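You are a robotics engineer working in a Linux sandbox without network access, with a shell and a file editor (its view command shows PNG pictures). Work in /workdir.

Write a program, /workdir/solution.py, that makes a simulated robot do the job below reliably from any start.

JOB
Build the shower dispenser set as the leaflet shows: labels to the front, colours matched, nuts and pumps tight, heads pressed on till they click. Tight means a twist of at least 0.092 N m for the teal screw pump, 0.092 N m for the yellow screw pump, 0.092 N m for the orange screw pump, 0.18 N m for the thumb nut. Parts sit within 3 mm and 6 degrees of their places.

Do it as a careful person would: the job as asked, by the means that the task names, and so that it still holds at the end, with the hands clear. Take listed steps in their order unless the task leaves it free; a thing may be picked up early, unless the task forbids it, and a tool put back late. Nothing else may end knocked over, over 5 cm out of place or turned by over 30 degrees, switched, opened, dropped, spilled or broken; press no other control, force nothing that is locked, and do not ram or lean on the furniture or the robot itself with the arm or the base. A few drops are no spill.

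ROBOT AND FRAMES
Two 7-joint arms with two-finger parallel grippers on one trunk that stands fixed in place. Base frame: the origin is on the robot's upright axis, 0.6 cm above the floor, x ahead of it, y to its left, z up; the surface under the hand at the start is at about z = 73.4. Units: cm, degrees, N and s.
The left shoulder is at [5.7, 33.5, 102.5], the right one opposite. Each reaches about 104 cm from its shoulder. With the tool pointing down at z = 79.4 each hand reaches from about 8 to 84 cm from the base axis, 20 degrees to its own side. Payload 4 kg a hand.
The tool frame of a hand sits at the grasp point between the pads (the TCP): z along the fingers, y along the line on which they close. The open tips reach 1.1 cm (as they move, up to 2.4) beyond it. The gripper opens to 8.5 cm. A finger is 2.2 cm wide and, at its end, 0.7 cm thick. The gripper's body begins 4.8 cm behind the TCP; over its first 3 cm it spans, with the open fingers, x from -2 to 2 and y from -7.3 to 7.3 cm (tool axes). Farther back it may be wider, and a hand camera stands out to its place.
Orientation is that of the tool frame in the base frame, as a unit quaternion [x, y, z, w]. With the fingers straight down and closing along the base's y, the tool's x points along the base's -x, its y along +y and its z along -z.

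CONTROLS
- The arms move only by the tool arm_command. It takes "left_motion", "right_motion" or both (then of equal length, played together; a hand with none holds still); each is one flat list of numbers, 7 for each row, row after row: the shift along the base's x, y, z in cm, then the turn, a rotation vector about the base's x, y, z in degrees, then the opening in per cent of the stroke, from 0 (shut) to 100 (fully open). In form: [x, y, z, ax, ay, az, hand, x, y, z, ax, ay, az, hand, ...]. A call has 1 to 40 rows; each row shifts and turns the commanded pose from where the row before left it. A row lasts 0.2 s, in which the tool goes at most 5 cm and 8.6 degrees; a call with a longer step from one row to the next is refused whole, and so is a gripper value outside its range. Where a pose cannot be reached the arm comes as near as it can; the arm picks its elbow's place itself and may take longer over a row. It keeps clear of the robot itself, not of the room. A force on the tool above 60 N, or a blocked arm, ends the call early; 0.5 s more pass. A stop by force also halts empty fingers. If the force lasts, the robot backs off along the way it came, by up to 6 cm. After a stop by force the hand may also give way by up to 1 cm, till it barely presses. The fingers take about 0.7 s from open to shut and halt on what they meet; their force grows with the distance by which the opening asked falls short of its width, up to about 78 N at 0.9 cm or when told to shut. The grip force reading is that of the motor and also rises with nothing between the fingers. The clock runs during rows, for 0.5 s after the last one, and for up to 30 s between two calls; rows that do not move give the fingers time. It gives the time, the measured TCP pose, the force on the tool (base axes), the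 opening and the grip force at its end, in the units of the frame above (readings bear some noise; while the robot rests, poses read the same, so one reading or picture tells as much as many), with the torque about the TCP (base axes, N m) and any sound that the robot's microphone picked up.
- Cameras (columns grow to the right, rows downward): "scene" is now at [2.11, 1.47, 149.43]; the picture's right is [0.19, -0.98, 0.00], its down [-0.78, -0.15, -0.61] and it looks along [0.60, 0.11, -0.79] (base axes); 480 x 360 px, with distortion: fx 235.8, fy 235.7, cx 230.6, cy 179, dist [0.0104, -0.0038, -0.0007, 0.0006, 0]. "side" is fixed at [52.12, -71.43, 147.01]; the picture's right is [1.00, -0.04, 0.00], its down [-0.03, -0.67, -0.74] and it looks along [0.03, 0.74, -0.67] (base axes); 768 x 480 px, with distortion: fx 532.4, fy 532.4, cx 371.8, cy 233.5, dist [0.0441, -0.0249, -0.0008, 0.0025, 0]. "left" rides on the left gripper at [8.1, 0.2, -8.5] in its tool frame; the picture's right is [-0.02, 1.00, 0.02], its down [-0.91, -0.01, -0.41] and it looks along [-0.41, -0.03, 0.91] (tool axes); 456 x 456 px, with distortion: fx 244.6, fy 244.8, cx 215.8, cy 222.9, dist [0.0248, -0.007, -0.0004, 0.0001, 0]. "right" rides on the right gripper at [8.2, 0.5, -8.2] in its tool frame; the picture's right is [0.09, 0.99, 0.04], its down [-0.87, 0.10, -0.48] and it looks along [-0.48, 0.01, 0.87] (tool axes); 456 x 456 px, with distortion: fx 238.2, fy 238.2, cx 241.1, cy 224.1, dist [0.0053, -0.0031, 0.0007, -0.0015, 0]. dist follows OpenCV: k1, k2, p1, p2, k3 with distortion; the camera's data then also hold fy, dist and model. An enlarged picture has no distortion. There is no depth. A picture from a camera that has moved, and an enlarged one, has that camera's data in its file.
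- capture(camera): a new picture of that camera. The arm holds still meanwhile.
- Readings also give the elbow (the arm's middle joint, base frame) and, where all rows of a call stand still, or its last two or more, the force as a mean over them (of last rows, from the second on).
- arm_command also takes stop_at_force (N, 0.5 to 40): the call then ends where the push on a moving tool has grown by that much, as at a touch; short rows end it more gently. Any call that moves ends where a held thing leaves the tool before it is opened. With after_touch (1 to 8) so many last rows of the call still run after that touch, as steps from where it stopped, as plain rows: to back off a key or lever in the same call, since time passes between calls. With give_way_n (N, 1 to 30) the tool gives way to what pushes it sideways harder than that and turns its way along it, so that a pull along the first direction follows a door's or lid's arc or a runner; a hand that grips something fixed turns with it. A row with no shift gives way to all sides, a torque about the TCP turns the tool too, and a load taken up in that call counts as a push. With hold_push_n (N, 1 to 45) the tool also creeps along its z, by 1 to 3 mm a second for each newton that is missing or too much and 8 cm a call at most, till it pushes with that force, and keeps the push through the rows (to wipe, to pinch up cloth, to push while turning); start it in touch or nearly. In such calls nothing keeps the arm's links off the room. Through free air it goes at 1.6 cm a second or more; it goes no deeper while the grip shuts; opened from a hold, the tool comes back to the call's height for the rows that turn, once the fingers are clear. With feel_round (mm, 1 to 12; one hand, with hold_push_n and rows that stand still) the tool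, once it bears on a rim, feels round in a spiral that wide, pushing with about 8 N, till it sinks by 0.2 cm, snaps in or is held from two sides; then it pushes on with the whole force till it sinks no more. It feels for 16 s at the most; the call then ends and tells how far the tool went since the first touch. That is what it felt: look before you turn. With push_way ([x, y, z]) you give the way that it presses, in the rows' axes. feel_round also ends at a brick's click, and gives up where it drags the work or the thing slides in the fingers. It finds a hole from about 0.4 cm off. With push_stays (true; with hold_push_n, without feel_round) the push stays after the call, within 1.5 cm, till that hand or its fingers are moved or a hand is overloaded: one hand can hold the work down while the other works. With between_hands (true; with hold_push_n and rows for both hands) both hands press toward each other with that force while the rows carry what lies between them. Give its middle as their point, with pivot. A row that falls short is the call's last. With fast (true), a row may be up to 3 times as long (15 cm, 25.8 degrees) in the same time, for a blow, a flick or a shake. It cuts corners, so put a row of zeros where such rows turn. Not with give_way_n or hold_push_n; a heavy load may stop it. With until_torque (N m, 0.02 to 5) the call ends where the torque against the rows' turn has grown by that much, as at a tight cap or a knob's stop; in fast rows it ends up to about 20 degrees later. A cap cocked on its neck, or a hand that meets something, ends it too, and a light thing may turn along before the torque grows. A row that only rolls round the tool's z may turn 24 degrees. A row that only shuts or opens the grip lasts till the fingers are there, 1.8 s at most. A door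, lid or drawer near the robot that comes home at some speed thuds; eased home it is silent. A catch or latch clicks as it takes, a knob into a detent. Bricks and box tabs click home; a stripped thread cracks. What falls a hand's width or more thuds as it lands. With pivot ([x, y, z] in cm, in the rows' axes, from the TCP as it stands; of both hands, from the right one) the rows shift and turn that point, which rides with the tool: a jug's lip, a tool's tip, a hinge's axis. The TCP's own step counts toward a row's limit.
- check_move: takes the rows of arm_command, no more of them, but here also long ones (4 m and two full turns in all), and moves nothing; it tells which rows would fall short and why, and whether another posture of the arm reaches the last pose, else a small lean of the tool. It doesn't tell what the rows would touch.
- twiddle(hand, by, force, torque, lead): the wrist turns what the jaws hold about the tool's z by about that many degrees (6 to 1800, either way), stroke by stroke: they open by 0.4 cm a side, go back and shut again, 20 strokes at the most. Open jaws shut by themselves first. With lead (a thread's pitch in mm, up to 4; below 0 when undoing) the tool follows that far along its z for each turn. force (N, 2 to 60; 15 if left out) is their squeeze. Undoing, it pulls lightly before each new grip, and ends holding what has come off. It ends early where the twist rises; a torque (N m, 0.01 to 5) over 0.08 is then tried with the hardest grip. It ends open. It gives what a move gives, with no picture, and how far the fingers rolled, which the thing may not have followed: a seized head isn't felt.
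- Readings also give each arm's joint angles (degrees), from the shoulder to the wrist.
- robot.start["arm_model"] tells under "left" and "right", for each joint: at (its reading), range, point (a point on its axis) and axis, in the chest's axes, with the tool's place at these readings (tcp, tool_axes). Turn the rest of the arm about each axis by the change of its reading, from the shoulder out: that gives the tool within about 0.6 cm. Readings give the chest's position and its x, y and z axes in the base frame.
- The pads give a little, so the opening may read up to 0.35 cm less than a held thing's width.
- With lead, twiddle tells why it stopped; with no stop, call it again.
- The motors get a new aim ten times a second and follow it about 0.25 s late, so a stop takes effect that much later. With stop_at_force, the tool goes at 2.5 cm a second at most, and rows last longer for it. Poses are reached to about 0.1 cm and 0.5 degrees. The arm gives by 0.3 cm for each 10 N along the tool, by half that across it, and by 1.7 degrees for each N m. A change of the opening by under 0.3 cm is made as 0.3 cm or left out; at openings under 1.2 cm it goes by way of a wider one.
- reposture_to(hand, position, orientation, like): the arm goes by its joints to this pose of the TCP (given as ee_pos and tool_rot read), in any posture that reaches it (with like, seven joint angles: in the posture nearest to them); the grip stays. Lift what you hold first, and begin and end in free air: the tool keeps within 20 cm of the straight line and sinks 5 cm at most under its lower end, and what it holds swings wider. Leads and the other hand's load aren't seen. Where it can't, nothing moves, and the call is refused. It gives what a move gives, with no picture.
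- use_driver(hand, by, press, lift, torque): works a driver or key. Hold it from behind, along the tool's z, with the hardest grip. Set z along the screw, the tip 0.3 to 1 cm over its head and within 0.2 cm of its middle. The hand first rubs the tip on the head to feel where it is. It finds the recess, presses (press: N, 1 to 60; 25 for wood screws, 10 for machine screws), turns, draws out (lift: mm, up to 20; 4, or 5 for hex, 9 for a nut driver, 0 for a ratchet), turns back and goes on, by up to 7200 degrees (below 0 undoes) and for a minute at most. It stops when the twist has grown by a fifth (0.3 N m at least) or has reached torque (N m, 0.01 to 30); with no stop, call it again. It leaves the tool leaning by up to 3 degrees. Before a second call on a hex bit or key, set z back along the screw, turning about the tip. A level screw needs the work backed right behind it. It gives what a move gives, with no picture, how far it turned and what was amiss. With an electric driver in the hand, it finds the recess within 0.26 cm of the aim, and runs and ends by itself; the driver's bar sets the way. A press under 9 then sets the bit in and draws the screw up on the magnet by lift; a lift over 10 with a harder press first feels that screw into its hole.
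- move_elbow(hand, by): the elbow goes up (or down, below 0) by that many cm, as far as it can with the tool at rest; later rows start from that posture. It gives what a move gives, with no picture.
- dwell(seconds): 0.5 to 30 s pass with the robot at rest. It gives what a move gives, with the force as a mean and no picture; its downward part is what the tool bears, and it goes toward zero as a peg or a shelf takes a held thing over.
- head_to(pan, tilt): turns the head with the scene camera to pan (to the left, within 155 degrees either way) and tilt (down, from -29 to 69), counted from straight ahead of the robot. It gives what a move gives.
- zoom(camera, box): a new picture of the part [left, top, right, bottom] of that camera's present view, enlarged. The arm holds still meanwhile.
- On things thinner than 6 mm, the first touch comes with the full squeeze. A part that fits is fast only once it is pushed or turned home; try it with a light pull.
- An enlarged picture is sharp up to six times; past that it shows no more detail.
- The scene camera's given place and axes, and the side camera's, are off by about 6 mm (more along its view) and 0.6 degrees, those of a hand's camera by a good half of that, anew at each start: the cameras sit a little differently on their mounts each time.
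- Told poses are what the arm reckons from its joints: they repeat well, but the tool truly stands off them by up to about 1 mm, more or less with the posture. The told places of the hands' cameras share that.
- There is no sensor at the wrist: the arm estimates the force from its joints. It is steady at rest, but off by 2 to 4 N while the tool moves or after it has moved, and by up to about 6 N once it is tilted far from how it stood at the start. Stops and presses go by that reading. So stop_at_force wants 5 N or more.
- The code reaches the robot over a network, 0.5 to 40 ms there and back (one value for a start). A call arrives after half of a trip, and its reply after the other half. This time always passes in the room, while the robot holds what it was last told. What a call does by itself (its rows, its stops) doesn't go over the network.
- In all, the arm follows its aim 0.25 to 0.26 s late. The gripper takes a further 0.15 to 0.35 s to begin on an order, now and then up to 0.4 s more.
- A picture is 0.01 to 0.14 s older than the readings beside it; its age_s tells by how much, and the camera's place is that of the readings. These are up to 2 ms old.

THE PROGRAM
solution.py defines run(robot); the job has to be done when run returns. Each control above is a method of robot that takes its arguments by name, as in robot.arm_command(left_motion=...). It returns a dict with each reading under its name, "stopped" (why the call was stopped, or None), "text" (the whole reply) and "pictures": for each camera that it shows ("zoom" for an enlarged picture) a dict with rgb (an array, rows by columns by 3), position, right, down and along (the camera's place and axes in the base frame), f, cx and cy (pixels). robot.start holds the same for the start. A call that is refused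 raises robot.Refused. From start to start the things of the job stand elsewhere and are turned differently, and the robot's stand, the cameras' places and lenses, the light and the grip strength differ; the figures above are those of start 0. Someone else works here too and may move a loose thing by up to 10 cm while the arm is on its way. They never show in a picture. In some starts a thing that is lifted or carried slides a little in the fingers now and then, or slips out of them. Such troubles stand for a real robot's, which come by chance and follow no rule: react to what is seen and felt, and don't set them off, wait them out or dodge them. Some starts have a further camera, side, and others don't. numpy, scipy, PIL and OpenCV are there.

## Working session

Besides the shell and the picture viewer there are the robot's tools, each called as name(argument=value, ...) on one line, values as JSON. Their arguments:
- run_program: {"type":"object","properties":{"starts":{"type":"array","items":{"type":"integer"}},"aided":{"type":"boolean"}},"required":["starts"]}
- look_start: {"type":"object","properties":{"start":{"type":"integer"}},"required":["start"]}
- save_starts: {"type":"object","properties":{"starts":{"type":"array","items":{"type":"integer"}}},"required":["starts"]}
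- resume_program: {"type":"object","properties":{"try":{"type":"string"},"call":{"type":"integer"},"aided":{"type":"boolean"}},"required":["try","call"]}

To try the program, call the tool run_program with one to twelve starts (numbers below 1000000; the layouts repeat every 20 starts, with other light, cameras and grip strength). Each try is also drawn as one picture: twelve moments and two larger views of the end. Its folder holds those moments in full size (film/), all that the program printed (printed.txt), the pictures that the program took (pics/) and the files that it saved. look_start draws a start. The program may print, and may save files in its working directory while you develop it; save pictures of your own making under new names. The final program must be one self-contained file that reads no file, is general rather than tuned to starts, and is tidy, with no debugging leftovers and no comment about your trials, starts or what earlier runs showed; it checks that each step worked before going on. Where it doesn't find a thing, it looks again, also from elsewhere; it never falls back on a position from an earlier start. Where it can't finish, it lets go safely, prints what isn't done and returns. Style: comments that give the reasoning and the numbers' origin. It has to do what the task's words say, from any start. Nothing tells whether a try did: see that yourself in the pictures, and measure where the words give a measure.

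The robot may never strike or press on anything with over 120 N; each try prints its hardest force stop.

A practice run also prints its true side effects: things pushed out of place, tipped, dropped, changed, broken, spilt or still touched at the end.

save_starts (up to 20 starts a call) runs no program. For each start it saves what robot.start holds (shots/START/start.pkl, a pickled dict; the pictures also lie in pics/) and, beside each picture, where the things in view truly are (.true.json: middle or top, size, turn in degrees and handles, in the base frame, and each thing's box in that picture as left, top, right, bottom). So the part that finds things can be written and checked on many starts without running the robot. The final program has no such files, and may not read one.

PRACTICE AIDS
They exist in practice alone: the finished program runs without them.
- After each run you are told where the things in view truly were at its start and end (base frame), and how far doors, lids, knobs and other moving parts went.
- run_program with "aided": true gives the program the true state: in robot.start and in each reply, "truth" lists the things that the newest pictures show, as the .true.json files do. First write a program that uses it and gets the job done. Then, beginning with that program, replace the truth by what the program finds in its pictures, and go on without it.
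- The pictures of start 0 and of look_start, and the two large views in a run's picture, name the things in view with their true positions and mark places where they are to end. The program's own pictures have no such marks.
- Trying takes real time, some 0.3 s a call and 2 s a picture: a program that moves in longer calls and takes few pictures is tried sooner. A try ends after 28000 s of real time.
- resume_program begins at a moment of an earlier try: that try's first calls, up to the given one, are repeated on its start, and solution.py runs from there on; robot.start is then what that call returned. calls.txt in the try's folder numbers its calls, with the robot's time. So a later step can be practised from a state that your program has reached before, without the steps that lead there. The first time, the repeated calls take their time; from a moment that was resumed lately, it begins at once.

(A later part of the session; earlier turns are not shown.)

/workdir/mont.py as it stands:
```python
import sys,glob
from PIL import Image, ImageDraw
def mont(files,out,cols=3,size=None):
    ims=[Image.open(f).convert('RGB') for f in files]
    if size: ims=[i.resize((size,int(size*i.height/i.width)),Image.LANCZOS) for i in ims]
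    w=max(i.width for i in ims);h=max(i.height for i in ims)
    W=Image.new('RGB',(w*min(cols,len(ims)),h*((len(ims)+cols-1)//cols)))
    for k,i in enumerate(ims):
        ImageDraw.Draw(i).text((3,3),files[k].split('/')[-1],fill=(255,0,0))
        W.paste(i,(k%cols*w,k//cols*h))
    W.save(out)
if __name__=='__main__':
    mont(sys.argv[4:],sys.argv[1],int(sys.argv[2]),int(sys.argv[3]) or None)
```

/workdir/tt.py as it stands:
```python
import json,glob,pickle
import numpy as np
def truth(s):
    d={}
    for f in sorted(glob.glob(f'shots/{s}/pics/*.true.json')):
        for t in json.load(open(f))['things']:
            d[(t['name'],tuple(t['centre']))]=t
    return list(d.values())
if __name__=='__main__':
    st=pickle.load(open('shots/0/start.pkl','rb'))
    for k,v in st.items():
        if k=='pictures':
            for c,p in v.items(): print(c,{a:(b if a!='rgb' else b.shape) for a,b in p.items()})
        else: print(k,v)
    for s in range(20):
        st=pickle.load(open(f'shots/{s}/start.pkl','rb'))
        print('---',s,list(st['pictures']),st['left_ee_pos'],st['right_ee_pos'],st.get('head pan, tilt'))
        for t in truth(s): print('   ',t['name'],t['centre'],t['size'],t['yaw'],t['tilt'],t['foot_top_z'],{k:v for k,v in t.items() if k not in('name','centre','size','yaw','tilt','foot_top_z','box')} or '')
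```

```bash
cd /workdir; head -36 runs/004_start14/printed.txt; python3 -c "
from tt import *
for s in (0,20,40,1,21,41):
    print(s,[(t['name'][:8],t['centre'],t['yaw']) for t in truth(s)][:6], truth(s)[0]['size'])
"; python3 mont.py pics/m.png 4 0 $(ls runs/004_start14/pics/*.png | tail -9 | sed -n '1,2p;5,6p;7,9p')
```

```text
go left [45 55 92] [44.93 55.07 92.  ] None [-49.0, 29.1, -28.2, 96.6, 15.3, 58.1, 175.9]
1.7967007160186768
[0, 0, 0] (0, 0, 0) [-0.03  0.01 -0.03] [ 0.13 -0.09  0.  ] [-1.8, 0.6, -0.4] [-0.07, -0.36, -0.01]
[0, 0, 0] (0, 0, 0) [ 0.01 -0.01  0.01] [0. 0. 0.] [-1.7, 0.6, -0.3] [-0.08, -0.34, 0.01]
[0.03, 0, 0] (0, 0, 0) [ 0.07 -0.04  0.01] [0. 0. 0.] [-1.8, 0.6, -0.4] [-0.1, -0.33, -0.01]
[0.03, 0, 0] (0, 0, 0) [-0.01  0.03  0.03] [0. 0. 0.] [-1.5, 1.5, -0.9] [-0.25, -0.32, 0.01]
[0.03, 0, 0] (0, 0, 0) [ 0.13  0.01 -0.02] [ 0.13 -0.09  0.  ] [-0.8, 1.5, -0.7] [-0.24, -0.25, 0.04]
[0.03, 0, 0] (0, 0, 0) [ 0.01 -0.04 -0.01] [-0.13  0.09 -0.  ] [-0.7, 0.8, -1.3] [-0.14, -0.2, 0.08]
[0.03, 0, 0] (0, 0, 0) [-0.01  0.03  0.02] [0. 0. 0.] [-0.7, 0.7, -0.5] [-0.07, -0.21, 0.07]
[-0.03, 0, 0] (0, 0, 0) [ 0.   -0.02  0.  ] [0. 0. 0.] [-0.9, 0.5, -0.4] [-0.02, -0.2, 0.08]
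[-0.03, 0, 0] (0, 0, 0) [-0.05  0.04 -0.03] [-0.02  0.11  0.11] [0.1, 0.1, -0.9] [0.04, -0.04, 0.13]
[-0.03, 0, 0] (0, 0, 0) [ 0.    0.   -0.01] [0. 0. 0.] [0.2, 0.1, -0.9] [0.06, -0.03, 0.13]
[-0.03, 0, 0] (0, 0, 0) [-0.13 -0.02  0.02] [0. 0. 0.] [0.0, 0.5, -1.0] [-0.01, -0.06, 0.13]
[-0.03, 0, 0] (0, 0, 0) [0.   0.   0.01] [0. 0. 0.] [0.1, 0.4, -1.0] [0.01, -0.05, 0.11]
[0, 0.05, 0] (0, 0, 0) [ 0.    0.   -0.01] [0. 0. 0.] [0.2, 0.4, -1.1] [0.0, -0.03, 0.13]
[0, 0.05, 0] (0, 0, 0) [-0.01  0.12  0.01] [0. 0. 0.] [-0.1, -0.6, -1.2] [0.17, -0.1, 0.11]
[0, 0.05, 0] (0, 0, 0) [ 0.   -0.02 -0.02] [0. 0. 0.] [-0.1, -0.6, -1.2] [0.17, -0.1, 0.11]
[0, 0.05, 0] (0, 0, 0) [0.04 0.06 0.04] [0. 0. 0.] [0.1, -1.1, -0.1] [0.13, -0.1, -0.02]
[0, -0.05, 0] (0, 0, 0) [-0.01 -0.02 -0.02] [0. 0. 0.] [0.0, -1.1, -0.1] [0.14, -0.1, -0.02]
[0, -0.05, 0] (0, 0, 0) [ 0.   -0.11  0.  ] [0. 0. 0.] [-0.5, -0.7, -0.2] [0.02, -0.14, -0.01]
[0, -0.05, 0] (0, 0, 0) [0.   0.02 0.01] [0. 0. 0.] [-0.3, -0.6, -0.2] [0.04, -0.11, 0.0]
[0, -0.05, 0] (0, 0, 0) [ 0.03 -0.1  -0.02] [0. 0. 0.] [-0.7, -0.4, 0.3] [-0.03, -0.16, 0.0]
[0, 0, -0.5] (0, 0, 0) [-0.03  0.01 -0.46] [ 0.   -0.   -0.11] [-1.9, -0.2, 1.1] [-0.02, -0.25, 0.17]
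[0, 0, -0.5] (0, 0, 0) [ 0.05 -0.01 -0.58] [0. 0. 0.] [-1.8, 0.0, 0.6] [-0.04, -0.24, 0.11]
[0, 0, -0.5] (0, 0, 0) [-0.1   0.01 -0.48] [-0.    0.    0.11] [-0.3, 0.2, 1.4] [-0.03, 0.02, 0.02]
[0, 0, 0.5] (0, 0, 0) [ 0.02 -0.01  0.51] [ 0.02 -0.11  0.  ] [0.0, 0.3, -0.5] [-0.14, 0.12, -0.09]
[0, 0, 0.5] (0, 0, 0) [0.04 0.01 0.51] [-0.02  0.11 -0.  ] [-1.5, 0.1, 0.6] [-0.09, -0.16, -0.12]
[0, 0, 0] [0, 0, 0.3] [-0.04 -0.01 -0.05] [-0.    0.    0.47] [-1.6, 0.0, 0.5] [-0.06, -0.17, -0.04]
[0, 0, 0] [0, 0, 0.3] [0.   0.01 0.02] [0. 0. 0.] [-1.5, 0.0, 0.5] [-0.07, -0.16, -0.04]
[0, 0, 0] [0, 0, 0.3] [ 0.01 -0.01 -0.01] [-0.    0.    0.47] [-1.5, 0.6, -0.1] [-0.19, -0.14, 0.0]
[0, 0, 0] [0, 0, -0.3] [-0.01  0.01  0.01] [0. 0. 0.] [-1.5, 0.7, -0.1] [-0.19, -0.15, -0.01]
[0, 0, 0] [0, 0, -0.3] [0.   0.01 0.  ] [ 0.   -0.   -0.47] [-1.9, 0.1, 0.3] [-0.11, -0.2, -0.02]
[0, 0, 0] [0, 0, -0.3] [-0.01  0.    0.  ] [ 0.   -0.   -0.47] [-2.2, 0.5, 0.0] [-0.19, -0.22, -0.03]
16.835758924484253
left hand would fall short: row 1 (row 1: joint 7 at its end (1 is at the shoulder); short by 11.9 cm and 0.0 degrees; no clear posture reaches the last pose from here; it does with the tool turned by [10.0, -28.0, 0.0] degrees about the base axes) ['stopped', 'text', 'left hand would fall short', 'truth', 'pictures']
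left hand would fall short: row 1 (row 1: joint 6, 7 at its end (1 is at the shoulder); short by 0.1 cm and 68.0 degrees; another posture of the arm reaches the last pose)
0 [('dispense', [64.5, 10.3, 79.0], 15.0), ('shampoo ', [71.7, 35.6, 78.7], 25.0), ('conditio', [49.4, 31.1, 78.7], -68.0), ('shower g', [56.5, 26.3, 78.7], -134.0), ('lock bar', [74.1, 23.7, 75.1], 166.0), ('drip dis', [53.9, 47.9, 74.1], 100.0)] [24.4, 11.5, 11.2]
20 [('dispense', [64.5, 10.3, 79.0], 15.0), ('shampoo ', [71.7, 35.6, 78.7], 25.0), ('conditio', [49.4, 31.1, 78.7], -68.0), ('shower g', [56.5, 26.4, 78.7], -134.0), ('lock bar', [74.1, 23.7, 75.1], 166.0), ('drip dis', [53.9, 47.9, 74.1], 100.0)] [24.4, 11.5, 11.2]
40 [('dispense', [64.5, 10.3, 79.0], 15.0), ('shampoo ', [71.7, 35.6, 78.7], 25.0), ('conditio', [49.4, 31.1, 78.7], -68.0), ('shower g', [56.5, 26.4, 78.7], -134.0), ('lock bar', [74.1, 23.7, 75.1], 166.0), ('drip dis', [53.9, 47.9, 74.1], 100.0)] [24.4, 11.5, 11.2]
1 [('dispense', [49.0, 5.4, 79.3], 8.0), ('shampoo ', [30.9, 37.6, 78.9], -152.0), ('conditio', [28.2, 5.9, 78.9], 53.0), ('shower g', [70.6, 42.3, 78.9], 24.0), ('lock bar', [40.3, 41.0, 74.3], -59.0), ('drip dis', [41.2, 20.6, 73.9], -179.0)] [26.5, 12.5, 12.1]
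21 [('dispense', [49.0, 5.3, 79.3], 8.0), ('shampoo ', [30.9, 37.6, 78.9], -152.0), ('conditio', [28.2, 5.9, 78.9], 53.0), ('shower g', [70.7, 42.3, 78.9], 24.0), ('lock bar', [40.4, 41.0, 74.3], -59.0), ('drip dis', [41.2, 20.6, 73.9], -179.0)] [26.5, 12.5, 12.1]
41 [('dispense', [49.0, 5.3, 79.3], 8.0), ('shampoo ', [30.9, 37.6, 78.9], -152.0), ('conditio', [28.2, 5.9, 78.9], 53.0), ('shower g', [70.7, 42.3, 78.9], 24.0), ('lock bar', [40.4, 41.0, 74.3], -59.0), ('drip dis', [41.2, 20.6, 73.9], -179.0)] [26.5, 12.5, 12.1]
```

View /workdir/pics/m.png

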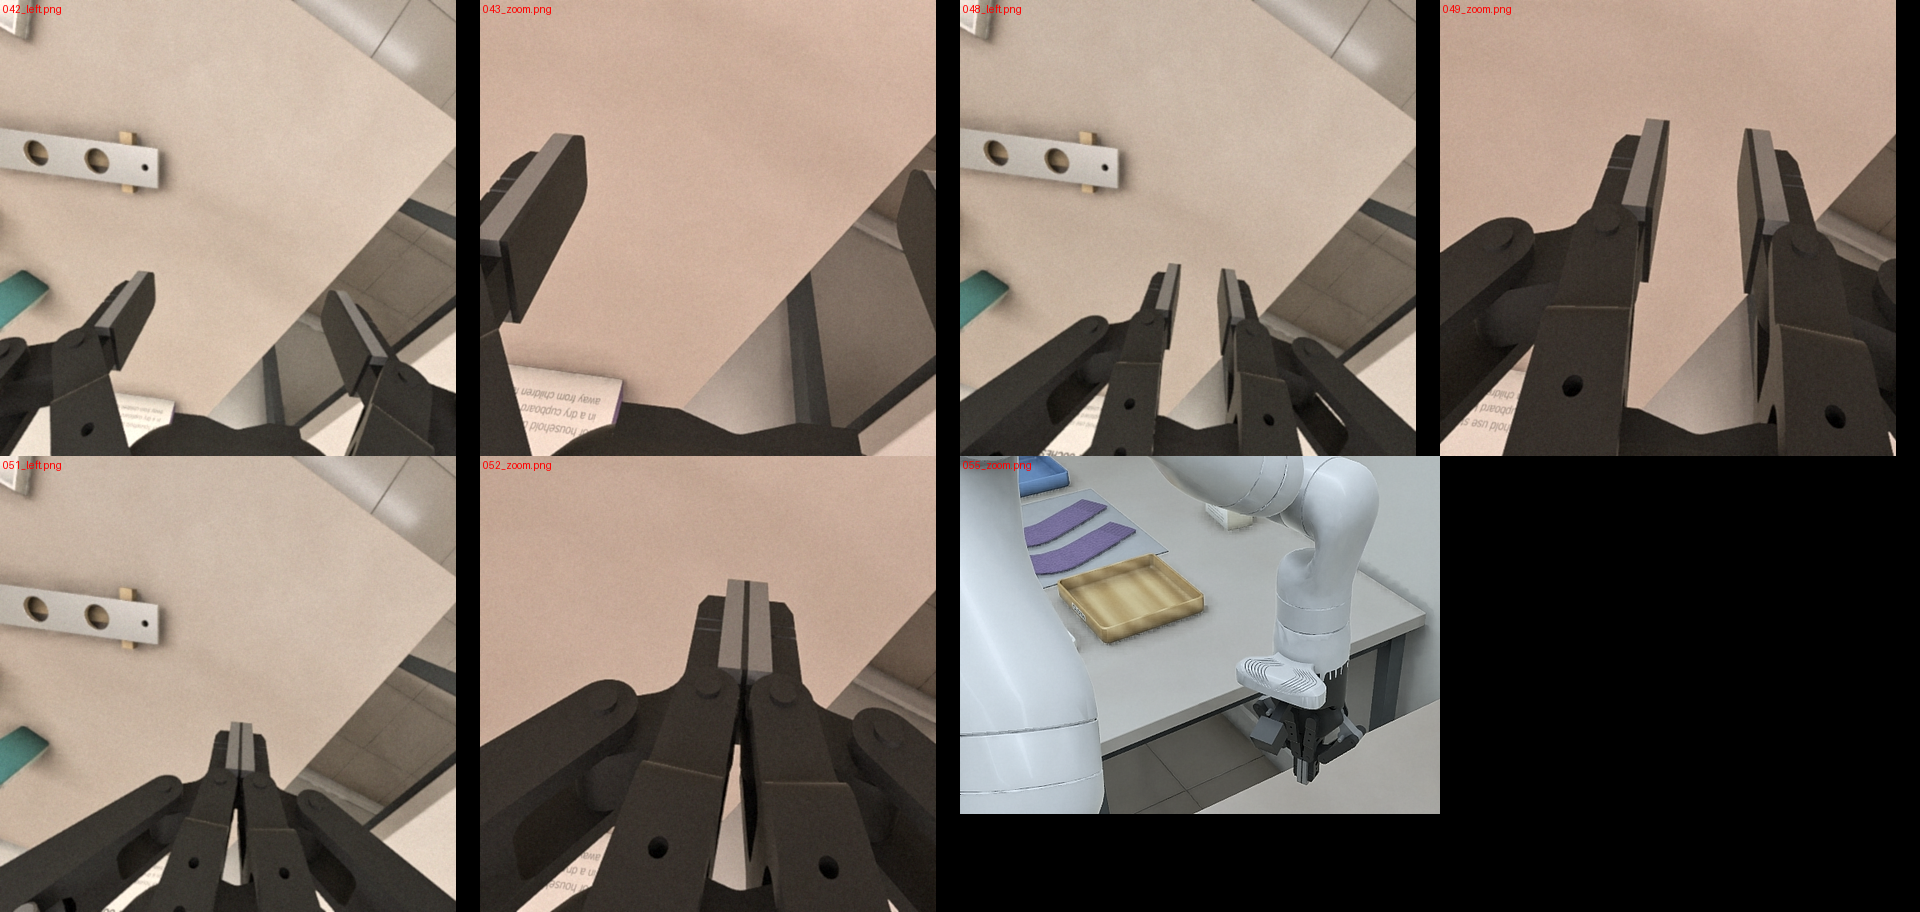

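```bash
mkdir -p /workdir/src && cd /workdir && cat > src/a_core.py <<'E'
import itertools

import cv2
import numpy as np
from scipy.spatial.transform import Rotation

UP = np.array([0.0, 0.0, 1.0])
FINGERS_DOWN = np.diag([-1.0, 1.0, -1.0])


class Setback(Exception):
    """A step did not work out; it may be tried again."""


# ---------------------------------------------------------------- geometry

def wrap(angle, period=360.0):
    return (angle + period / 2) % period - period / 2


def norm(v):
    return np.linalg.norm(v, axis=-1)


def unit(v):
    return v / np.maximum(norm(v), 1e-9)[..., None]


def bearing(v):
    return float(np.degrees(np.arctan2(v[1], v[0])))


def heading(angle):
    return np.array([np.cos(np.radians(angle)), np.sin(np.radians(angle)), 0.0])


def turn(vector):
    """Matrix of a rotation vector in degrees."""
    return cv2.Rodrigues(np.radians(np.asarray(vector, float)))[0]


def turn_of(matrix):
    return Rotation.from_matrix(matrix).as_rotvec(degrees=True)


def lean_of(axis):
    """The level rotation vector that takes the upright into this direction."""
    about = np.cross(UP, axis)
    return unit(about) * np.degrees(np.arctan2(norm(about), axis[2]))


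class Pose:
    """A place and a rotation. a @ b chains two of them; a(points) maps points."""

    def __init__(self, p=(0, 0, 0), R=None):
        self.p = np.array(p, float)
        self.R = np.eye(3) if R is None else np.array(R, float)

    def __matmul__(self, other):
        return Pose(self(other.p), self.R @ other.R)

    def __call__(self, points):
        return np.asarray(points, float) @ self.R.T + self.p

    def inv(self):
        return Pose(-self.R.T @ self.p, self.R.T)

    def moved(self, shift):
        return Pose(self.p + shift, self.R)

    def raised(self, by):
        return self.moved(by * UP)

    def at_height(self, z):
        return self.raised(z - self.p[2])

    def turned(self, vector, about=None):
        about = self.p if about is None else about
        return Pose(about + turn(vector) @ (self.p - about), turn(vector) @ self.R)

    @property
    def yaw(self):
        return bearing(self.R[:, 0])

    @property
    def tilt(self):
        return float(np.degrees(np.arccos(np.clip(self.R[2, 2], -1, 1))))


def upright(p, yaw=0.0):
    return Pose(p, turn(yaw * UP))


def tool_pose(p, yaw, lean=(0, 0, 0)):
    """Fingers down, the camera trailing behind the heading `yaw`, then leant over."""
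    return Pose(p, turn(lean) @ turn(yaw * UP) @ FINGERS_DOWN)


def yaw_and_lean(pose):
    lean = lean_of(-pose.R[:, 2])
    return bearing(-(turn(-lean) @ pose.R)[:, 0]), lean
E
cat > src/b_arm.py <<'E'


# ---------------------------------------------------------------- arms

STROKE = 8.5
ROW_CM, ROW_DEG, ROLL_DEG = 4.8, 8.3, 23.0      # just under the limits of a row


def tip_reach(width):
    """How far the finger tips stand beyond the TCP at this opening.

    Each finger rides on a 5.75 cm link; this gives the stated 1.1 cm open and 2.4 cm shut.
    """
    return np.sqrt(5.75 ** 2 - (width / 2 - 0.57) ** 2) - 3.3


class Link:
    """Passes calls to the robot and keeps its newest readings."""

    def __init__(self, robot):
        self.robot = robot
        self.now = dict(robot.start)

    def call(self, name, **arguments):
        try:
            reply = getattr(self.robot, name)(**arguments)
        except self.robot.Refused as refusal:
            raise Setback(f"{name} was refused: {refusal}") from None
        self.now.update(reply)
        return reply


class Arm:
    """One arm with its gripper and camera."""

    def __init__(self, link, side):
        self.link, self.side = link, side
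        self.sign = 1 if side == "left" else -1
        model = link.now["arm_model"][side]
        joints = np.array(model["point"])
        self.shoulder = joints[1] + link.now["chest position"]
        self.span = norm(joints[3] - joints[1]) + norm(joints[5] - joints[3])
        self.hand_length = norm(np.array(model["tcp"]) - joints[5])
        self.opening = STROKE
        picture = link.now["pictures"][side]
        self.lens = picture
        self.told_mount = self.pose.inv() @ told_pose(picture)
        self.correction = Pose()

    def reading(self, name):
        return np.array(self.link.now[f"{self.side}_{name}"], float)

    @property
    def pose(self):
        return Pose(self.reading("ee_pos"), Rotation.from_quat(self.reading("tool_rot")).as_matrix())

    @property
    def width(self):
        return float(self.reading("grip_width"))

    @property
    def mount(self):
        return self.told_mount @ self.correction

    def wrist(self, pose):
        """The wrist joint as seen from the shoulder."""
        return pose.p - self.hand_length * pose.R[:, 2] - self.shoulder

    def slack(self, pose):
        """Centimetres by which the pose lies inside the arm's reach."""
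        wrist = self.wrist(pose)
        # A nearly straight elbow tracks badly, and so does a wrist close over the shoulder.
        return min(self.span - 1.3 - norm(wrist), norm(wrist[:2]) - 17.0, norm(wrist) - 27.0)

    def roll(self, pose):
        """Where the last joint would stand in its range (0 to 360) with the elbow on top.

        Its two stops meet where the camera points back along the forearm.
        """
        return (yaw_and_lean(pose)[0] - bearing(self.wrist(pose))) % 360

    @property
    def roll_now(self):
        return 180 - self.sign * self.reading("joint angles")[6]

    def can_reach(self, pose, margin=25.0):
        return self.slack(pose) > 0 and margin < self.roll(pose) < 360 - margin

    def send(self, rows, **options):
        """Play rows of shift and turn; returns the last reply."""
        percent = float(np.clip(100 * self.opening / STROKE, 0, 100))
        for first in range(0, len(rows), 40):
            flat = [float(x) for row in rows[first:first + 40] for x in (*row, percent)]
            reply = self.link.call("arm_command", **{f"{self.side}_motion": flat}, **options)
            if reply["stopped"]:
                break
        return reply

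    def rows_through(self, poses, step=ROW_CM):
        """Rows along straight legs, each turning the way round that the wrist's stops allow."""
        rows, here, roll = [], self.pose, self.roll_now
        for there in poses:
            (yaw, lean), (end_yaw, end_lean) = yaw_and_lean(here), yaw_and_lean(there)
            swing = wrap(bearing(self.wrist(there)) - bearing(self.wrist(here)))
            spin = wrap(end_yaw - yaw)
            if abs(spin - swing) > 12:
                spin += 360 * round((self.roll(there) - (roll + spin - swing)) / 360)
            roll += spin - swing
            count = int(max(norm(there.p - here.p) / step, np.hypot(spin, norm(end_lean - lean)) / ROW_DEG)) + 1
            while True:
                path = [tool_pose(here.p + t * (there.p - here.p), yaw + t * spin, lean + t * (end_lean - lean))
                        for t in np.linspace(0, 1, count + 1)]
                leg = np.array([[*(b.p - a.p), *turn_of(b.R @ a.R.T)] for a, b in zip(path, path[1:])])
                if norm(leg[:, 3:]).max() <= ROW_DEG + 0.2:
                    break
                count += 1
            # The arm follows a quarter second late: a still row keeps it from cutting the corner.
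            rows += ([np.zeros(6)] if rows else []) + list(leg)
            here = there
        return rows

    def move(self, *poses, step=ROW_CM):
        """Go through the poses in free air."""
        reply = self.send(self.rows_through(poses, step))
        if reply["stopped"]:
            raise Setback(f"the {self.side} arm was stopped: {reply['stopped']}")
        if norm(self.pose.p - poses[-1].p) > 0.8 or norm(turn_of(self.pose.R @ poses[-1].R.T)) > 3:
            raise Setback(f"the {self.side} arm fell short of its aim")

    def settle(self, pose, within=0.04, tries=4):
        """Nudge the tool onto the pose: the joints stick, and a move ends about 0.1 cm off."""
        for _ in range(tries):
            miss = pose.p - self.pose.p
            twist = turn_of(pose.R @ self.pose.R.T)
            if norm(miss[:2]) < within and abs(miss[2]) < 2 * within and norm(twist) < 10 * within:
                return
            self.send([np.r_[miss, twist] * 0.8])

    def grip(self, width):
        self.opening = float(np.clip(width, 0, STROKE))
        return self.send([np.zeros(6)])

    def photo(self, points=None):
        """A picture of the hand camera, enlarged so that these points fill it."""
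        picture = take_picture(self.link, self.side, self.lens, self.pose @ self.mount, points)
        told = told_pose(picture)
        return View(picture, told @ self.correction, told @ self.told_mount.inv(), self.width)


# ---------------------------------------------------------------- pictures

def told_pose(picture):
    axes = np.array([picture["right"], picture["down"], picture["along"]]).T
    return Pose(picture["position"], Rotation.from_matrix(axes).as_matrix())


def take_picture(link, camera, lens, pose, points):
    """Enlarged pictures have no distortion, so the whole view is also taken as one."""
    size = np.array(lens["rgb"].shape[1::-1], float) - 1
    low, high = np.zeros(2), size
    if points is not None:
        seen = pose.inv()(points)
        pixels = seen[:, :2] / np.maximum(seen[:, 2:], 1.0) * lens["f"] + [lens["cx"], lens["cy"]]
        low, high = np.clip(pixels.min(0), 0, size), np.clip(pixels.max(0), 0, size)
    half = size / 2 * np.clip(((high - low) / size).max(), 1 / 6, 0.98)     # sharp up to six times
    middle = np.clip((low + high) / 2, half, size - half)
    box = [float(x) for x in (*(middle - half), *(middle + half))]
    return link.call("zoom", camera=camera, box=box)["pictures"]["zoom"]


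class View:
    """A picture with its camera and, for a hand camera, the tool's pose and opening."""

    def __init__(self, picture, pose, tool=None, width=None):
        self.rgb, self.f = picture["rgb"], picture["f"]
        self.centre = np.array([picture["cx"], picture["cy"]])
        self.pose, self.tool, self.width = pose, tool, width

    def project(self, points):
        seen = (points - self.pose.p) @ self.pose.R
        return seen[..., :2] / np.maximum(seen[..., 2:], 0.5) * self.f + self.centre

    def on_level(self, pixels, z):
        """Where the rays through these pixels meet the height z."""
        flat = (np.asarray(pixels, float) - self.centre) / self.f
        rays = np.concatenate([flat, np.ones_like(flat[..., :1])], -1) @ self.pose.R.T
        return self.pose.p + rays * ((z - self.pose.p[2]) / np.minimum(rays[..., 2:], -0.05))

    def shows(self, pixels, border=3):
        return ((pixels > border) & (pixels < np.array(self.rgb.shape[1::-1]) - 1 - border)).all(-1)
E
cat > dev/common.py <<'E'

import pickle, time
def dumpv(v):
    return dict(rgb=v.rgb,f=v.f,cx=v.centre[0],cy=v.centre[1],p=v.pose.p,R=v.pose.R,tp=None if v.tool is None else v.tool.p,tR=None if v.tool is None else v.tool.R,w=v.width)
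def loadv(d):
    return View(d,Pose(d['p'],d['R']),None if d['tp'] is None else Pose(d['tp'],d['tR']),d['w'])
def cube(c,r):
    return np.array(c)+np.array(list(itertools.product((-1,1),repeat=3)))*r
E
cat > dev/cap1.py <<'E'
def run(robot):
    t0=time.time()
    link=Link(robot); arms=[Arm(link,'left'),Arm(link,'right')]
    out={'truth':robot.start['truth'],'over':[],'fing':{}}
    for a in arms:
        a.move(tool_pose([28,a.sign*42,96],a.sign*0+ (60 if a.sign>0 else -60)*0+ a.sign*0) if False else a.pose.at_height(104))
        vs=[]
        for w in (8.0,1.5):
            a.grip(w)
            z=tip_reach(w)
            sides=((1,),(-1,)) if w>4 else ((1,-1),)
            for ss in sides:
                pts=np.vstack([cube([0,s*(w/2+0.4),z-1.9],np.array([1.7,1.0,2.4])) for s in ss])
                vs.append(dumpv(a.photo(a.pose(pts))))
        out['fing'][a.side]=vs
        a.move(tool_pose([16,a.sign*58,104],a.sign*120))
        print(a.reading('joint angles'),a.roll(a.pose),a.roll_now)
    link.call('head_to',pan=8,tilt=56)
    p=link.call('capture',camera='scene')['pictures']['scene']
    out['full']=dumpv(View(p,told_pose(p)))
    for y0 in (70,170):
        for x0 in (40,160,280):
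            q=link.call('zoom',camera='scene',box=[x0,y0,x0+160,y0+120])
            out['truth']+=q['truth']
            q=q['pictures']['zoom']
            out['over'].append(dumpv(View(q,told_pose(q))))
    pickle.dump(out,open('cap.pkl','wb'))
    print(time.time()-t0)
E
sed -i 's/a.move(tool_pose(\[28.*$/a.move(a.pose.at_height(104))/' dev/cap1.py
cat src/a_core.py src/b_arm.py dev/common.py dev/cap1.py > solution.py
```

```text
(no output)
```

run_program(starts=[0,15], aided=true)

```text
start 0: the program ran to its end; ended at 17 s after 22 calls; force stops 0; side effects: none; picture: runs/006_start0/film.png
truly, at the start (base frame, cm): dispenser stand middle [64.5, 10.3, 79.0], turned 15.0 degrees; shampoo refill flask middle [71.7, 35.6, 78.7], turned 25.0 degrees; conditioner refill flask middle [49.4, 31.1, 78.7], turned -68.0 degrees; shower gel refill flask middle [56.5, 26.3, 78.7], turned -134.0 degrees; lock bar middle [74.1, 23.7, 75.1], turned 166.0 degrees; drip dish middle [53.9, 47.9, 74.1], turned 100.0 degrees; bamboo drip grid middle [54.7, -27.8, 74.1], turned 147.0 degrees; thumb nut middle [51.7, -6.7, 74.0], turned -121.0 degrees; thumb nut middle [62.8, -5.6, 74.0], turned -135.0 degrees; teal screw pump middle [76.0, -8.2, 80.4], turned 136.0 degrees; yellow screw pump middle [75.7, -14.2, 80.4], turned -93.0 degrees; orange screw pump middle [76.3, -2.2, 80.4], turned -114.0 degrees; teal pump head middle [50.1, 0.4, 74.3], turned -147.0 degrees; yellow pump head middle [66.5, 1.9, 74.3], turned -61.0 degrees; orange pump head middle [65.1, -16.3, 74.3], turned 86.0 degrees; lock bar rest middle [73.9, 24.0, 74.1], turned 170.0 degrees
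truly, at the end (base frame, cm): dispenser stand middle [64.5, 10.3, 79.0], turned 15.0 degrees; shampoo refill flask middle [71.7, 35.6, 78.7], turned 25.0 degrees; conditioner refill flask middle [49.4, 31.1, 78.7], turned -68.0 degrees; shower gel refill flask middle [56.5, 26.3, 78.7], turned -134.0 degrees; lock bar middle [74.1, 23.7, 75.1], turned 166.0 degrees; drip dish middle [53.9, 47.9, 74.1], turned 100.0 degrees; bamboo drip grid middle [54.7, -27.8, 74.1], turned 147.0 degrees; thumb nut middle [51.7, -6.7, 74.0], turned -121.0 degrees; thumb nut middle [62.8, -5.6, 74.0], turned -135.0 degrees; teal screw pump middle [76.0, -8.2, 80.4], turned 136.0 degrees; yellow screw pump middle [75.7, -14.2, 80.4], turned -93.0 degrees; orange screw pump middle [76.3, -2.2, 80.4], turned -114.0 degrees; teal pump head middle [50.1, 0.4, 74.3], turned -147.0 degrees; yellow pump head middle [66.5, 1.9, 74.3], turned -61.0 degrees; orange pump head middle [65.1, -16.3, 74.3], turned 86.0 degrees
[-104.6   -4.2  -33.   111.    -2.5   72.3  132.6] 52.636591489642896 47.400000000000006
[-51.7  -4.7  15.1 112.1   1.4  72.5 126.5] 307.66273381460365 306.5
14.578296422958374

start 15: the program ran to its end; ended at 19 s after 22 calls; force stops 0; side effects: none; picture: runs/006_start15/film.png
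truly, at the start (base frame, cm): dispenser stand middle [52.5, 21.1, 78.8], turned -70.0 degrees; shampoo refill flask middle [56.4, 42.5, 78.5], turned 180.0 degrees; conditioner refill flask middle [63.6, 31.4, 78.5], turned 171.0 degrees; shower gel refill flask middle [73.9, 65.4, 78.5], turned 75.0 degrees; lock bar middle [42.4, 55.6, 74.7], turned 105.0 degrees; drip dish middle [33.1, 30.6, 73.8], turned -64.0 degrees; bamboo drip grid middle [38.2, 13.6, 73.8], turned -3.0 degrees; thumb nut middle [36.5, -8.3, 73.7], turned -58.0 degrees; thumb nut middle [45.3, -13.2, 73.7], turned -57.0 degrees; teal screw pump middle [65.6, -2.8, 80.3], turned -110.0 degrees; yellow screw pump middle [66.2, -9.0, 80.3], turned -42.0 degrees; orange screw pump middle [66.8, -15.1, 80.3], turned 116.0 degrees; teal pump head middle [40.4, -5.3, 74.0], turned 124.0 degrees; yellow pump head middle [39.9, 5.6, 74.0], turned -91.0 degrees; orange pump head middle [59.2, -12.6, 74.0], turned 84.0 degrees; lock bar rest middle [42.9, 55.3, 73.8], turned -82.0 degrees
truly, at the end (base frame, cm): dispenser stand middle [52.5, 21.1, 78.8], turned -70.0 degrees; shampoo refill flask middle [56.4, 42.5, 78.5], turned 180.0 degrees; conditioner refill flask middle [63.6, 31.4, 78.5], turned 171.0 degrees; shower gel refill flask middle [73.9, 65.4, 78.5], turned 75.0 degrees; lock bar middle [42.4, 55.6, 74.7], turned 105.0 degrees; drip dish middle [33.1, 30.6, 73.8], turned -64.0 degrees; bamboo drip grid middle [38.2, 13.6, 73.8], turned -3.0 degrees; thumb nut middle [36.5, -8.3, 73.7], turned -58.0 degrees; thumb nut middle [45.3, -13.2, 73.7], turned -57.0 degrees; teal screw pump middle [65.6, -2.8, 80.3], turned -110.0 degrees; yellow screw pump middle [66.2, -9.0, 80.3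], turned -42.0 degrees; orange screw pump middle [66.8, -15.1, 80.3], turned 116.0 degrees; teal pump head middle [40.4, -5.3, 74.0], turned 124.0 degrees; yellow pump head middle [39.9, 5.6, 74.0], turned -91.0 degrees; orange pump head middle [59.2, -12.6, 74.0], turned 84.0 degrees; lock bar rest middle [42.9, 55.3, 73.8], turned -82.0 degrees
[-29.6  -6.4  35.4 112.8   3.5  72.6 124. ] 51.743186267191476 56.0
[ -4.4 -10.7  54.9 113.3   9.3  73.  116.1] 308.4790610334373 296.1
15.460222005844116
```

```bash
cd /workdir; ls runs/006_start15; python3 mont.py pics/m.png 4 0 $(ls runs/006_start15/pics/*.png | tail -13 | sed -n '1,3p;7,13p') runs/006_start15/film/11*.png; python3 -c "
from PIL import Image
print(Image.open('pics/m.png').size)"
```

```text
calls.txt
cap.pkl
film
film.png
pics
printed.txt
solution.py
(2560, 1368)
```

View /workdir/pics/m.png

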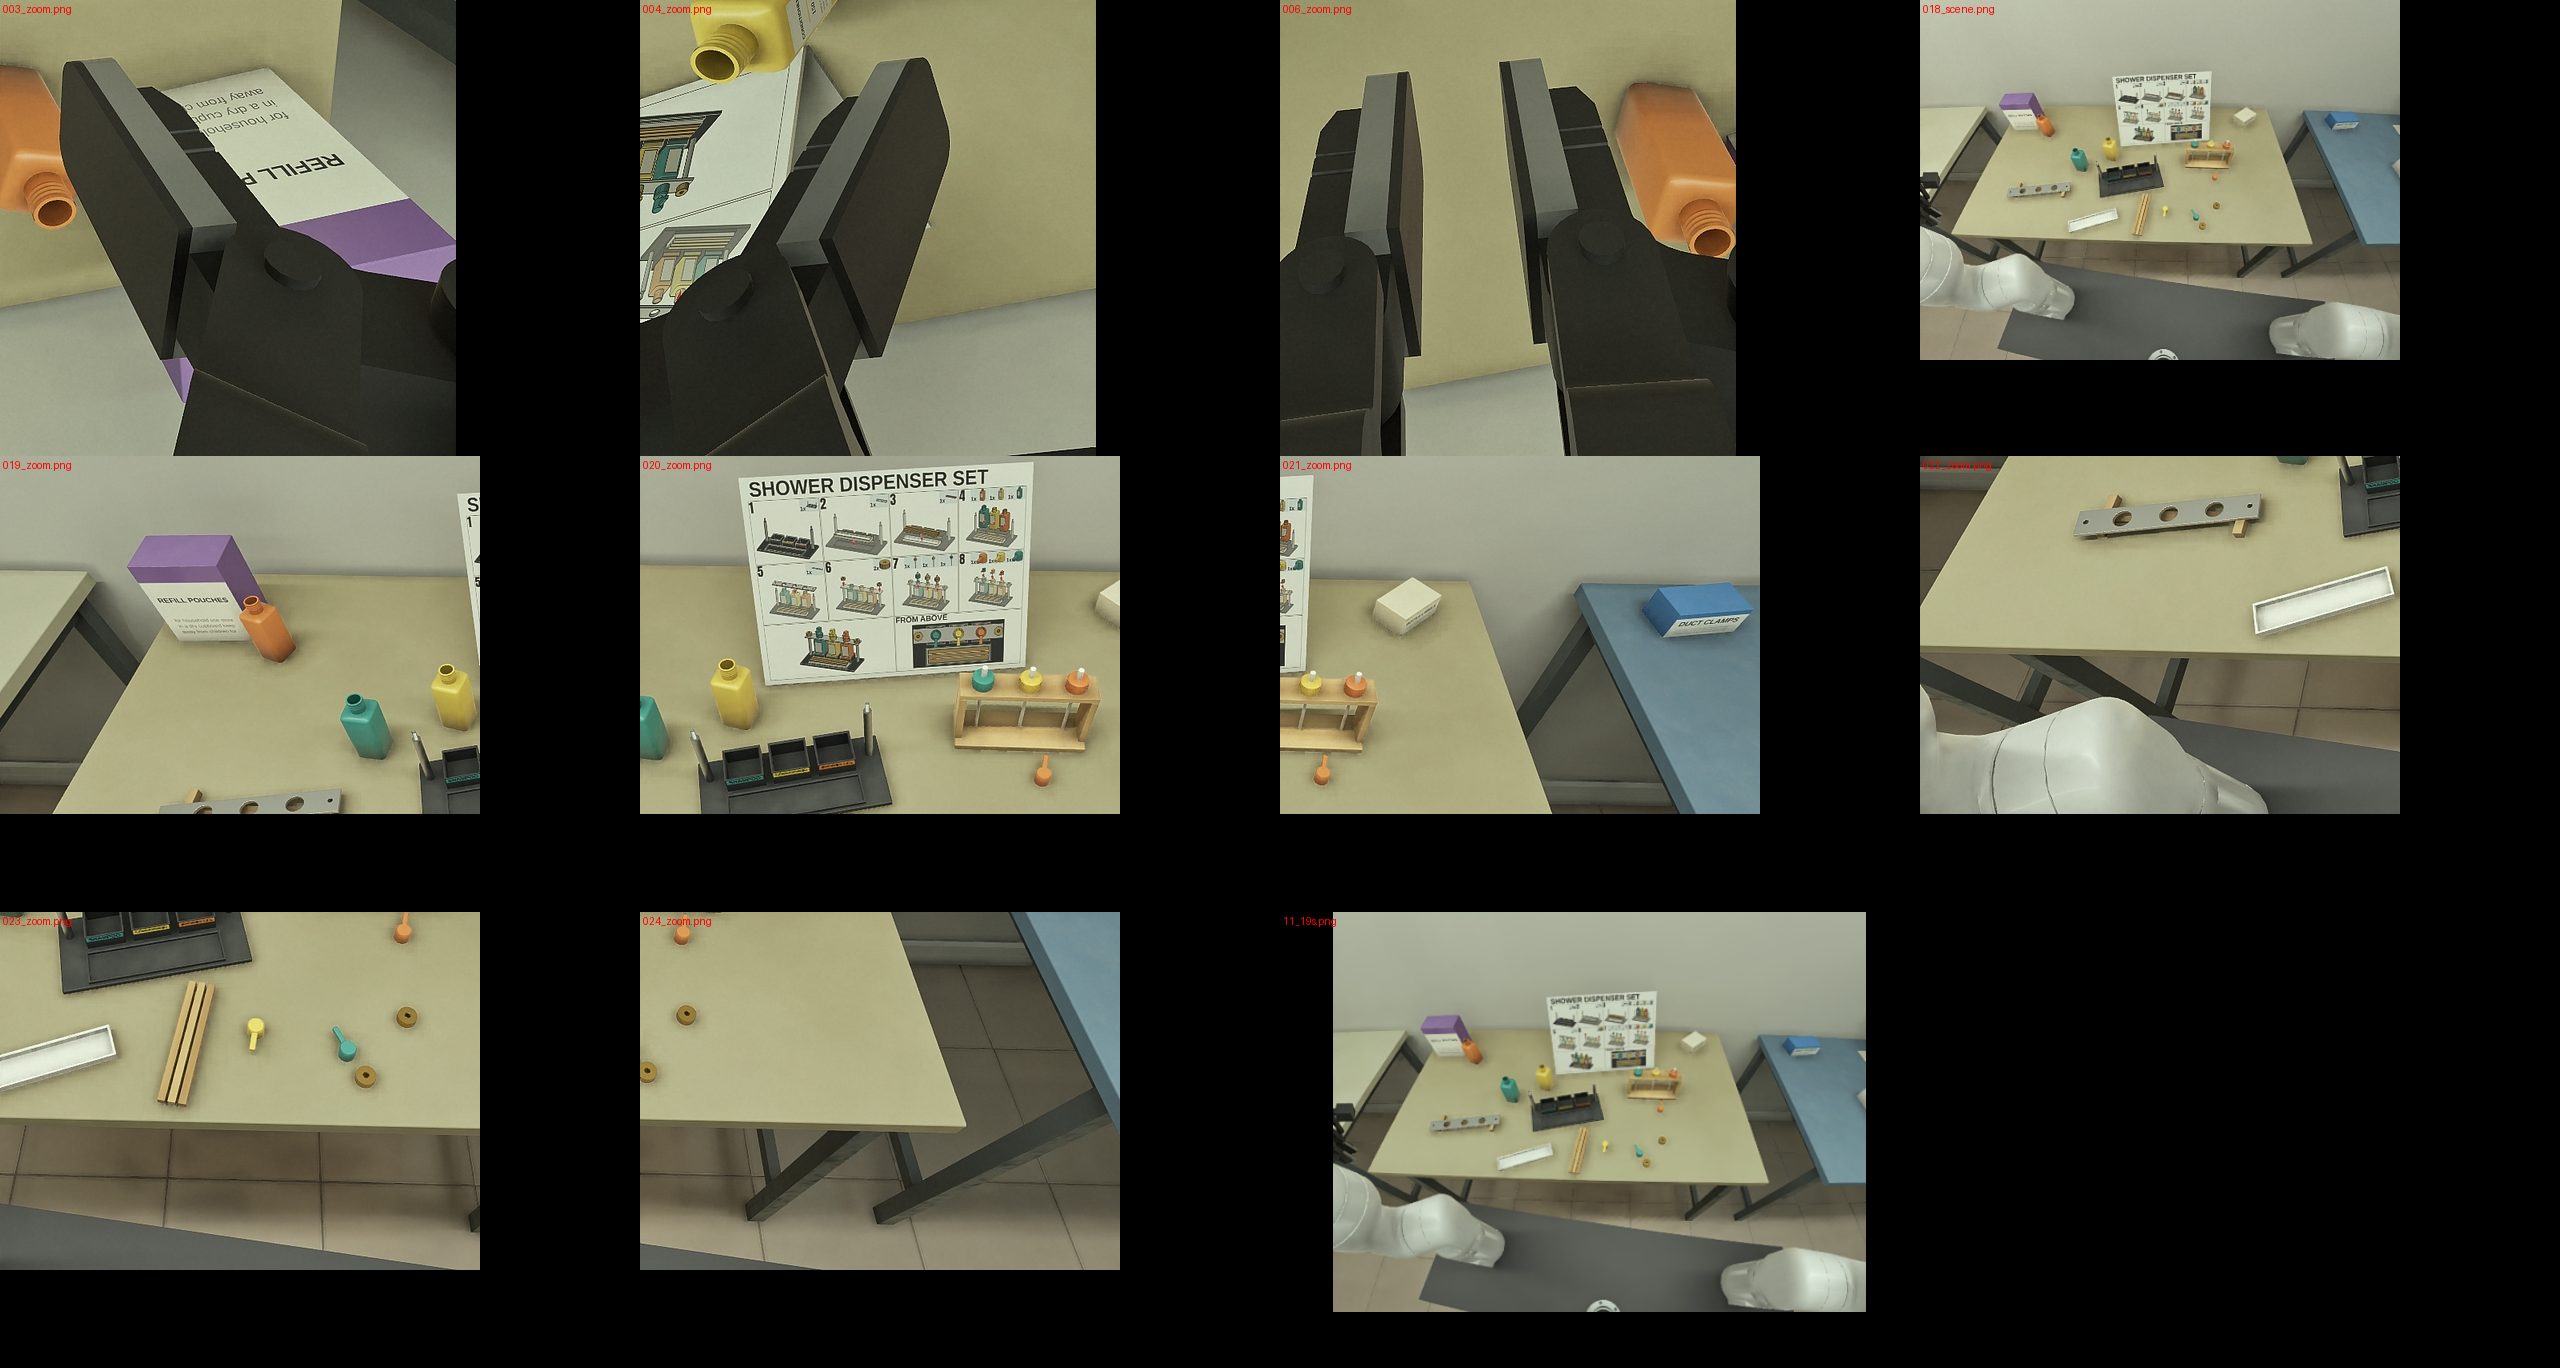

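```bash
cd /workdir; cat > dev/cap2.py <<'E'
def run(robot):
    t0=time.time()
    link=Link(robot); L,R=arms=[Arm(link,'left'),Arm(link,'right')]
    out={'truth':robot.start['truth'],'views':{},'fing':{}}
    T={t['name']:t for t in robot.start['truth']}
    for a in arms:
        a.move(a.pose.at_height(104),tool_pose([30,a.sign*45,96],-a.sign*-40))
        vs=[]
        for w in (8.0,5.0,1.5):
            a.grip(w)
            z=tip_reach(w)
            sides=((1,),(-1,)) if w>4 else ((1,-1),)
            for ss in sides:
                pts=np.vstack([cube([0,s*(w/2+0.4),z-1.9],np.array([1.7,1.0,2.4])) for s in ss])
                vs.append(dumpv(a.photo(a.pose(pts))))
        out['fing'][a.side]=vs
        a.grip(8.5)
        a.move(tool_pose([20,a.sign*68,102],a.sign*120))
    def see(a,name,yaw,ang,targets=None,z=92):
        t=T[name]; c=np.array(t['centre']); 
        if 'stand' in name: c[2]-=4
        if 'screw' in name: c[2]+=4
        d=(z+8.4-c[2])*np.tan(np.radians(ang))
        P=tool_pose(np.r_[(c+heading(yaw)*(8.1-d))[:2],z],yaw)
        if not a.can_reach(P,15): print('skip',name,yaw,ang); return
        try: a.move(P)
        except Setback as e: print(e); return
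        O=upright(t['centre'],t['yaw'])
        for tg in targets or [((0,0,0),np.array(t['size'])/2+0.5)]:
            v=dumpv(a.photo(O(cube(tg[0],np.array(tg[1])))));v['side']=a.side
            out['views'].setdefault(name,[]).append(v)
    sy=T['dispenser stand']['yaw']
    tg=[((0,0,-3),(13,6.5,3)),((6.5,0,-4),(6.5,6.3,1.5)),((-6.5,0,-4),(6.5,6.3,1.5)),((11,2.7,4.8),(1.2,1.2,1.2)),((-11,2.7,4.8),(1.2,1.2,1.2))]
    for yaw,ang in ((sy+90+15,40),(sy+180,10),(sy+270,35),(sy+270,0),(sy+350,25)):
        see(L,'dispenser stand',yaw,ang,tg,z=95)
    for n in ('drip dish','bamboo drip grid','lock bar'):
        h=T[n]['size'][0]/2
        for yaw,ang in ((60,45),(170,0),(280,45)):
            see(L,n,yaw,ang,[((0,0,0),(h+.5,2.6,1)),((h-2,0,0),(3,2.6,1)),((2-h,0,0),(3,2.6,1))])
    for yaw,ang in ((40,50),(130,0),(220,40),(280,50)):
        see(L,'shampoo refill flask',yaw,ang,[((0,0,0),(2.6,2.6,5.8)),((0,0,4),(2.5,2.5,1.8))])
    L.move(tool_pose([20,68,102],120))
    for n in ('thumb nut','teal pump head'):
        for yaw,ang in ((90,50),(200,0),(300,45),(200,50)):
            see(R,n,yaw,ang,z=89)
    for yaw,ang in ((-20,60),(-20,35),(70,50),(-60,25)):
        see(R,'orange screw pump',yaw,ang,[((0,0,0),(1.6,1.6,6.2)),((0,0,4.3),(1.6,1.6,2))])
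    pickle.dump(out,open('cap.pkl','wb'))
    print(time.time()-t0)
E
cat src/a_core.py src/b_arm.py dev/common.py dev/cap2.py > solution.py
```

```text
(no output)
```

run_program(starts=[15], aided=true)

```text
start 15: the program ran to its end; ended at 149 s after 130 calls; force stops 0; side effects: none; picture: runs/007_start15/film.png
truly, at the start (base frame, cm): dispenser stand middle [52.5, 21.1, 78.8], turned -70.0 degrees; shampoo refill flask middle [56.4, 42.5, 78.5], turned 180.0 degrees; conditioner refill flask middle [63.6, 31.4, 78.5], turned 171.0 degrees; shower gel refill flask middle [73.9, 65.4, 78.5], turned 75.0 degrees; lock bar middle [42.4, 55.6, 74.7], turned 105.0 degrees; drip dish middle [33.1, 30.6, 73.8], turned -64.0 degrees; bamboo drip grid middle [38.2, 13.6, 73.8], turned -3.0 degrees; thumb nut middle [36.5, -8.3, 73.7], turned -58.0 degrees; thumb nut middle [45.3, -13.2, 73.7], turned -57.0 degrees; teal screw pump middle [65.6, -2.8, 80.3], turned -110.0 degrees; yellow screw pump middle [66.2, -9.0, 80.3], turned -42.0 degrees; orange screw pump middle [66.8, -15.1, 80.3], turned 116.0 degrees; teal pump head middle [40.4, -5.3, 74.0], turned 124.0 degrees; yellow pump head middle [39.9, 5.6, 74.0], turned -91.0 degrees; orange pump head middle [59.2, -12.6, 74.0], turned 84.0 degrees; lock bar rest middle [42.9, 55.3, 73.8], turned -82.0 degrees
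truly, at the end (base frame, cm): dispenser stand middle [52.5, 21.1, 78.8], turned -70.0 degrees; shampoo refill flask middle [56.4, 42.5, 78.5], turned 180.0 degrees; conditioner refill flask middle [63.6, 31.4, 78.5], turned 171.0 degrees; shower gel refill flask middle [73.9, 65.4, 78.5], turned 75.0 degrees; lock bar middle [42.4, 55.6, 74.7], turned 105.0 degrees; drip dish middle [33.1, 30.6, 73.8], turned -64.0 degrees; bamboo drip grid middle [38.2, 13.6, 73.8], turned -3.0 degrees; thumb nut middle [36.5, -8.3, 73.7], turned -58.0 degrees; thumb nut middle [45.3, -13.2, 73.7], turned -57.0 degrees; teal screw pump middle [65.6, -2.8, 80.3], turned -110.0 degrees; yellow screw pump middle [66.2, -9.0, 80.3], turned -42.0 degrees; orange screw pump middle [66.8, -15.1, 80.3], turned 116.0 degrees; teal pump head middle [40.4, -5.3, 74.0], turned 124.0 degrees; yellow pump head middle [39.9, 5.6, 74.0], turned -91.0 degrees; orange pump head middle [59.2, -12.6, 74.0], turned 84.0 degrees; pump rack middle [66.2, -9.0, 78.0], turned -84.0 degrees
121.02570867538452
```

```bash
cd /workdir; cat > env.py <<'E'
import glob,sys
for _f in sorted(glob.glob('/workdir/src/*.py'))+['/workdir/dev/common.py']:
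    exec(compile(open(_f).read(),_f,'exec'))
def sheet(ims,out='pics/m.png',cols=4,size=None,labels=None):
    ims=[cv2.resize(i,(size,int(size*i.shape[0]/i.shape[1])),interpolation=cv2.INTER_AREA if size<i.shape[1] else cv2.INTER_CUBIC) if size else i for i in ims]
    w=max(i.shape[1] for i in ims);h=max(i.shape[0] for i in ims)
    W=np.zeros((h*((len(ims)+cols-1)//cols),w*min(cols,len(ims)),3),np.uint8)
    for k,i in enumerate(ims):
        i=np.ascontiguousarray(i).copy(); cv2.putText(i,str(labels[k] if labels else k),(3,14),0,0.5,(255,0,0),1)
        W[k//cols*h:k//cols*h+i.shape[0],k%cols*w:k%cols*w+i.shape[1]]=i
    cv2.imwrite(out,W[...,::-1])
def gam(i,g=0.6): return (255*(i/255.)**g).astype(np.uint8)
np.set_printoptions(precision=3,suppress=True,linewidth=170)
E
python3 -c "
from env import *
d=pickle.load(open('runs/007_start15/cap.pkl','rb'))
V=d['views']['dispenser stand']
sheet([gam(V[i]['rgb']) for i in (0,1,3,4,10,11,15,16)])
"
```

```text
(no output)
```

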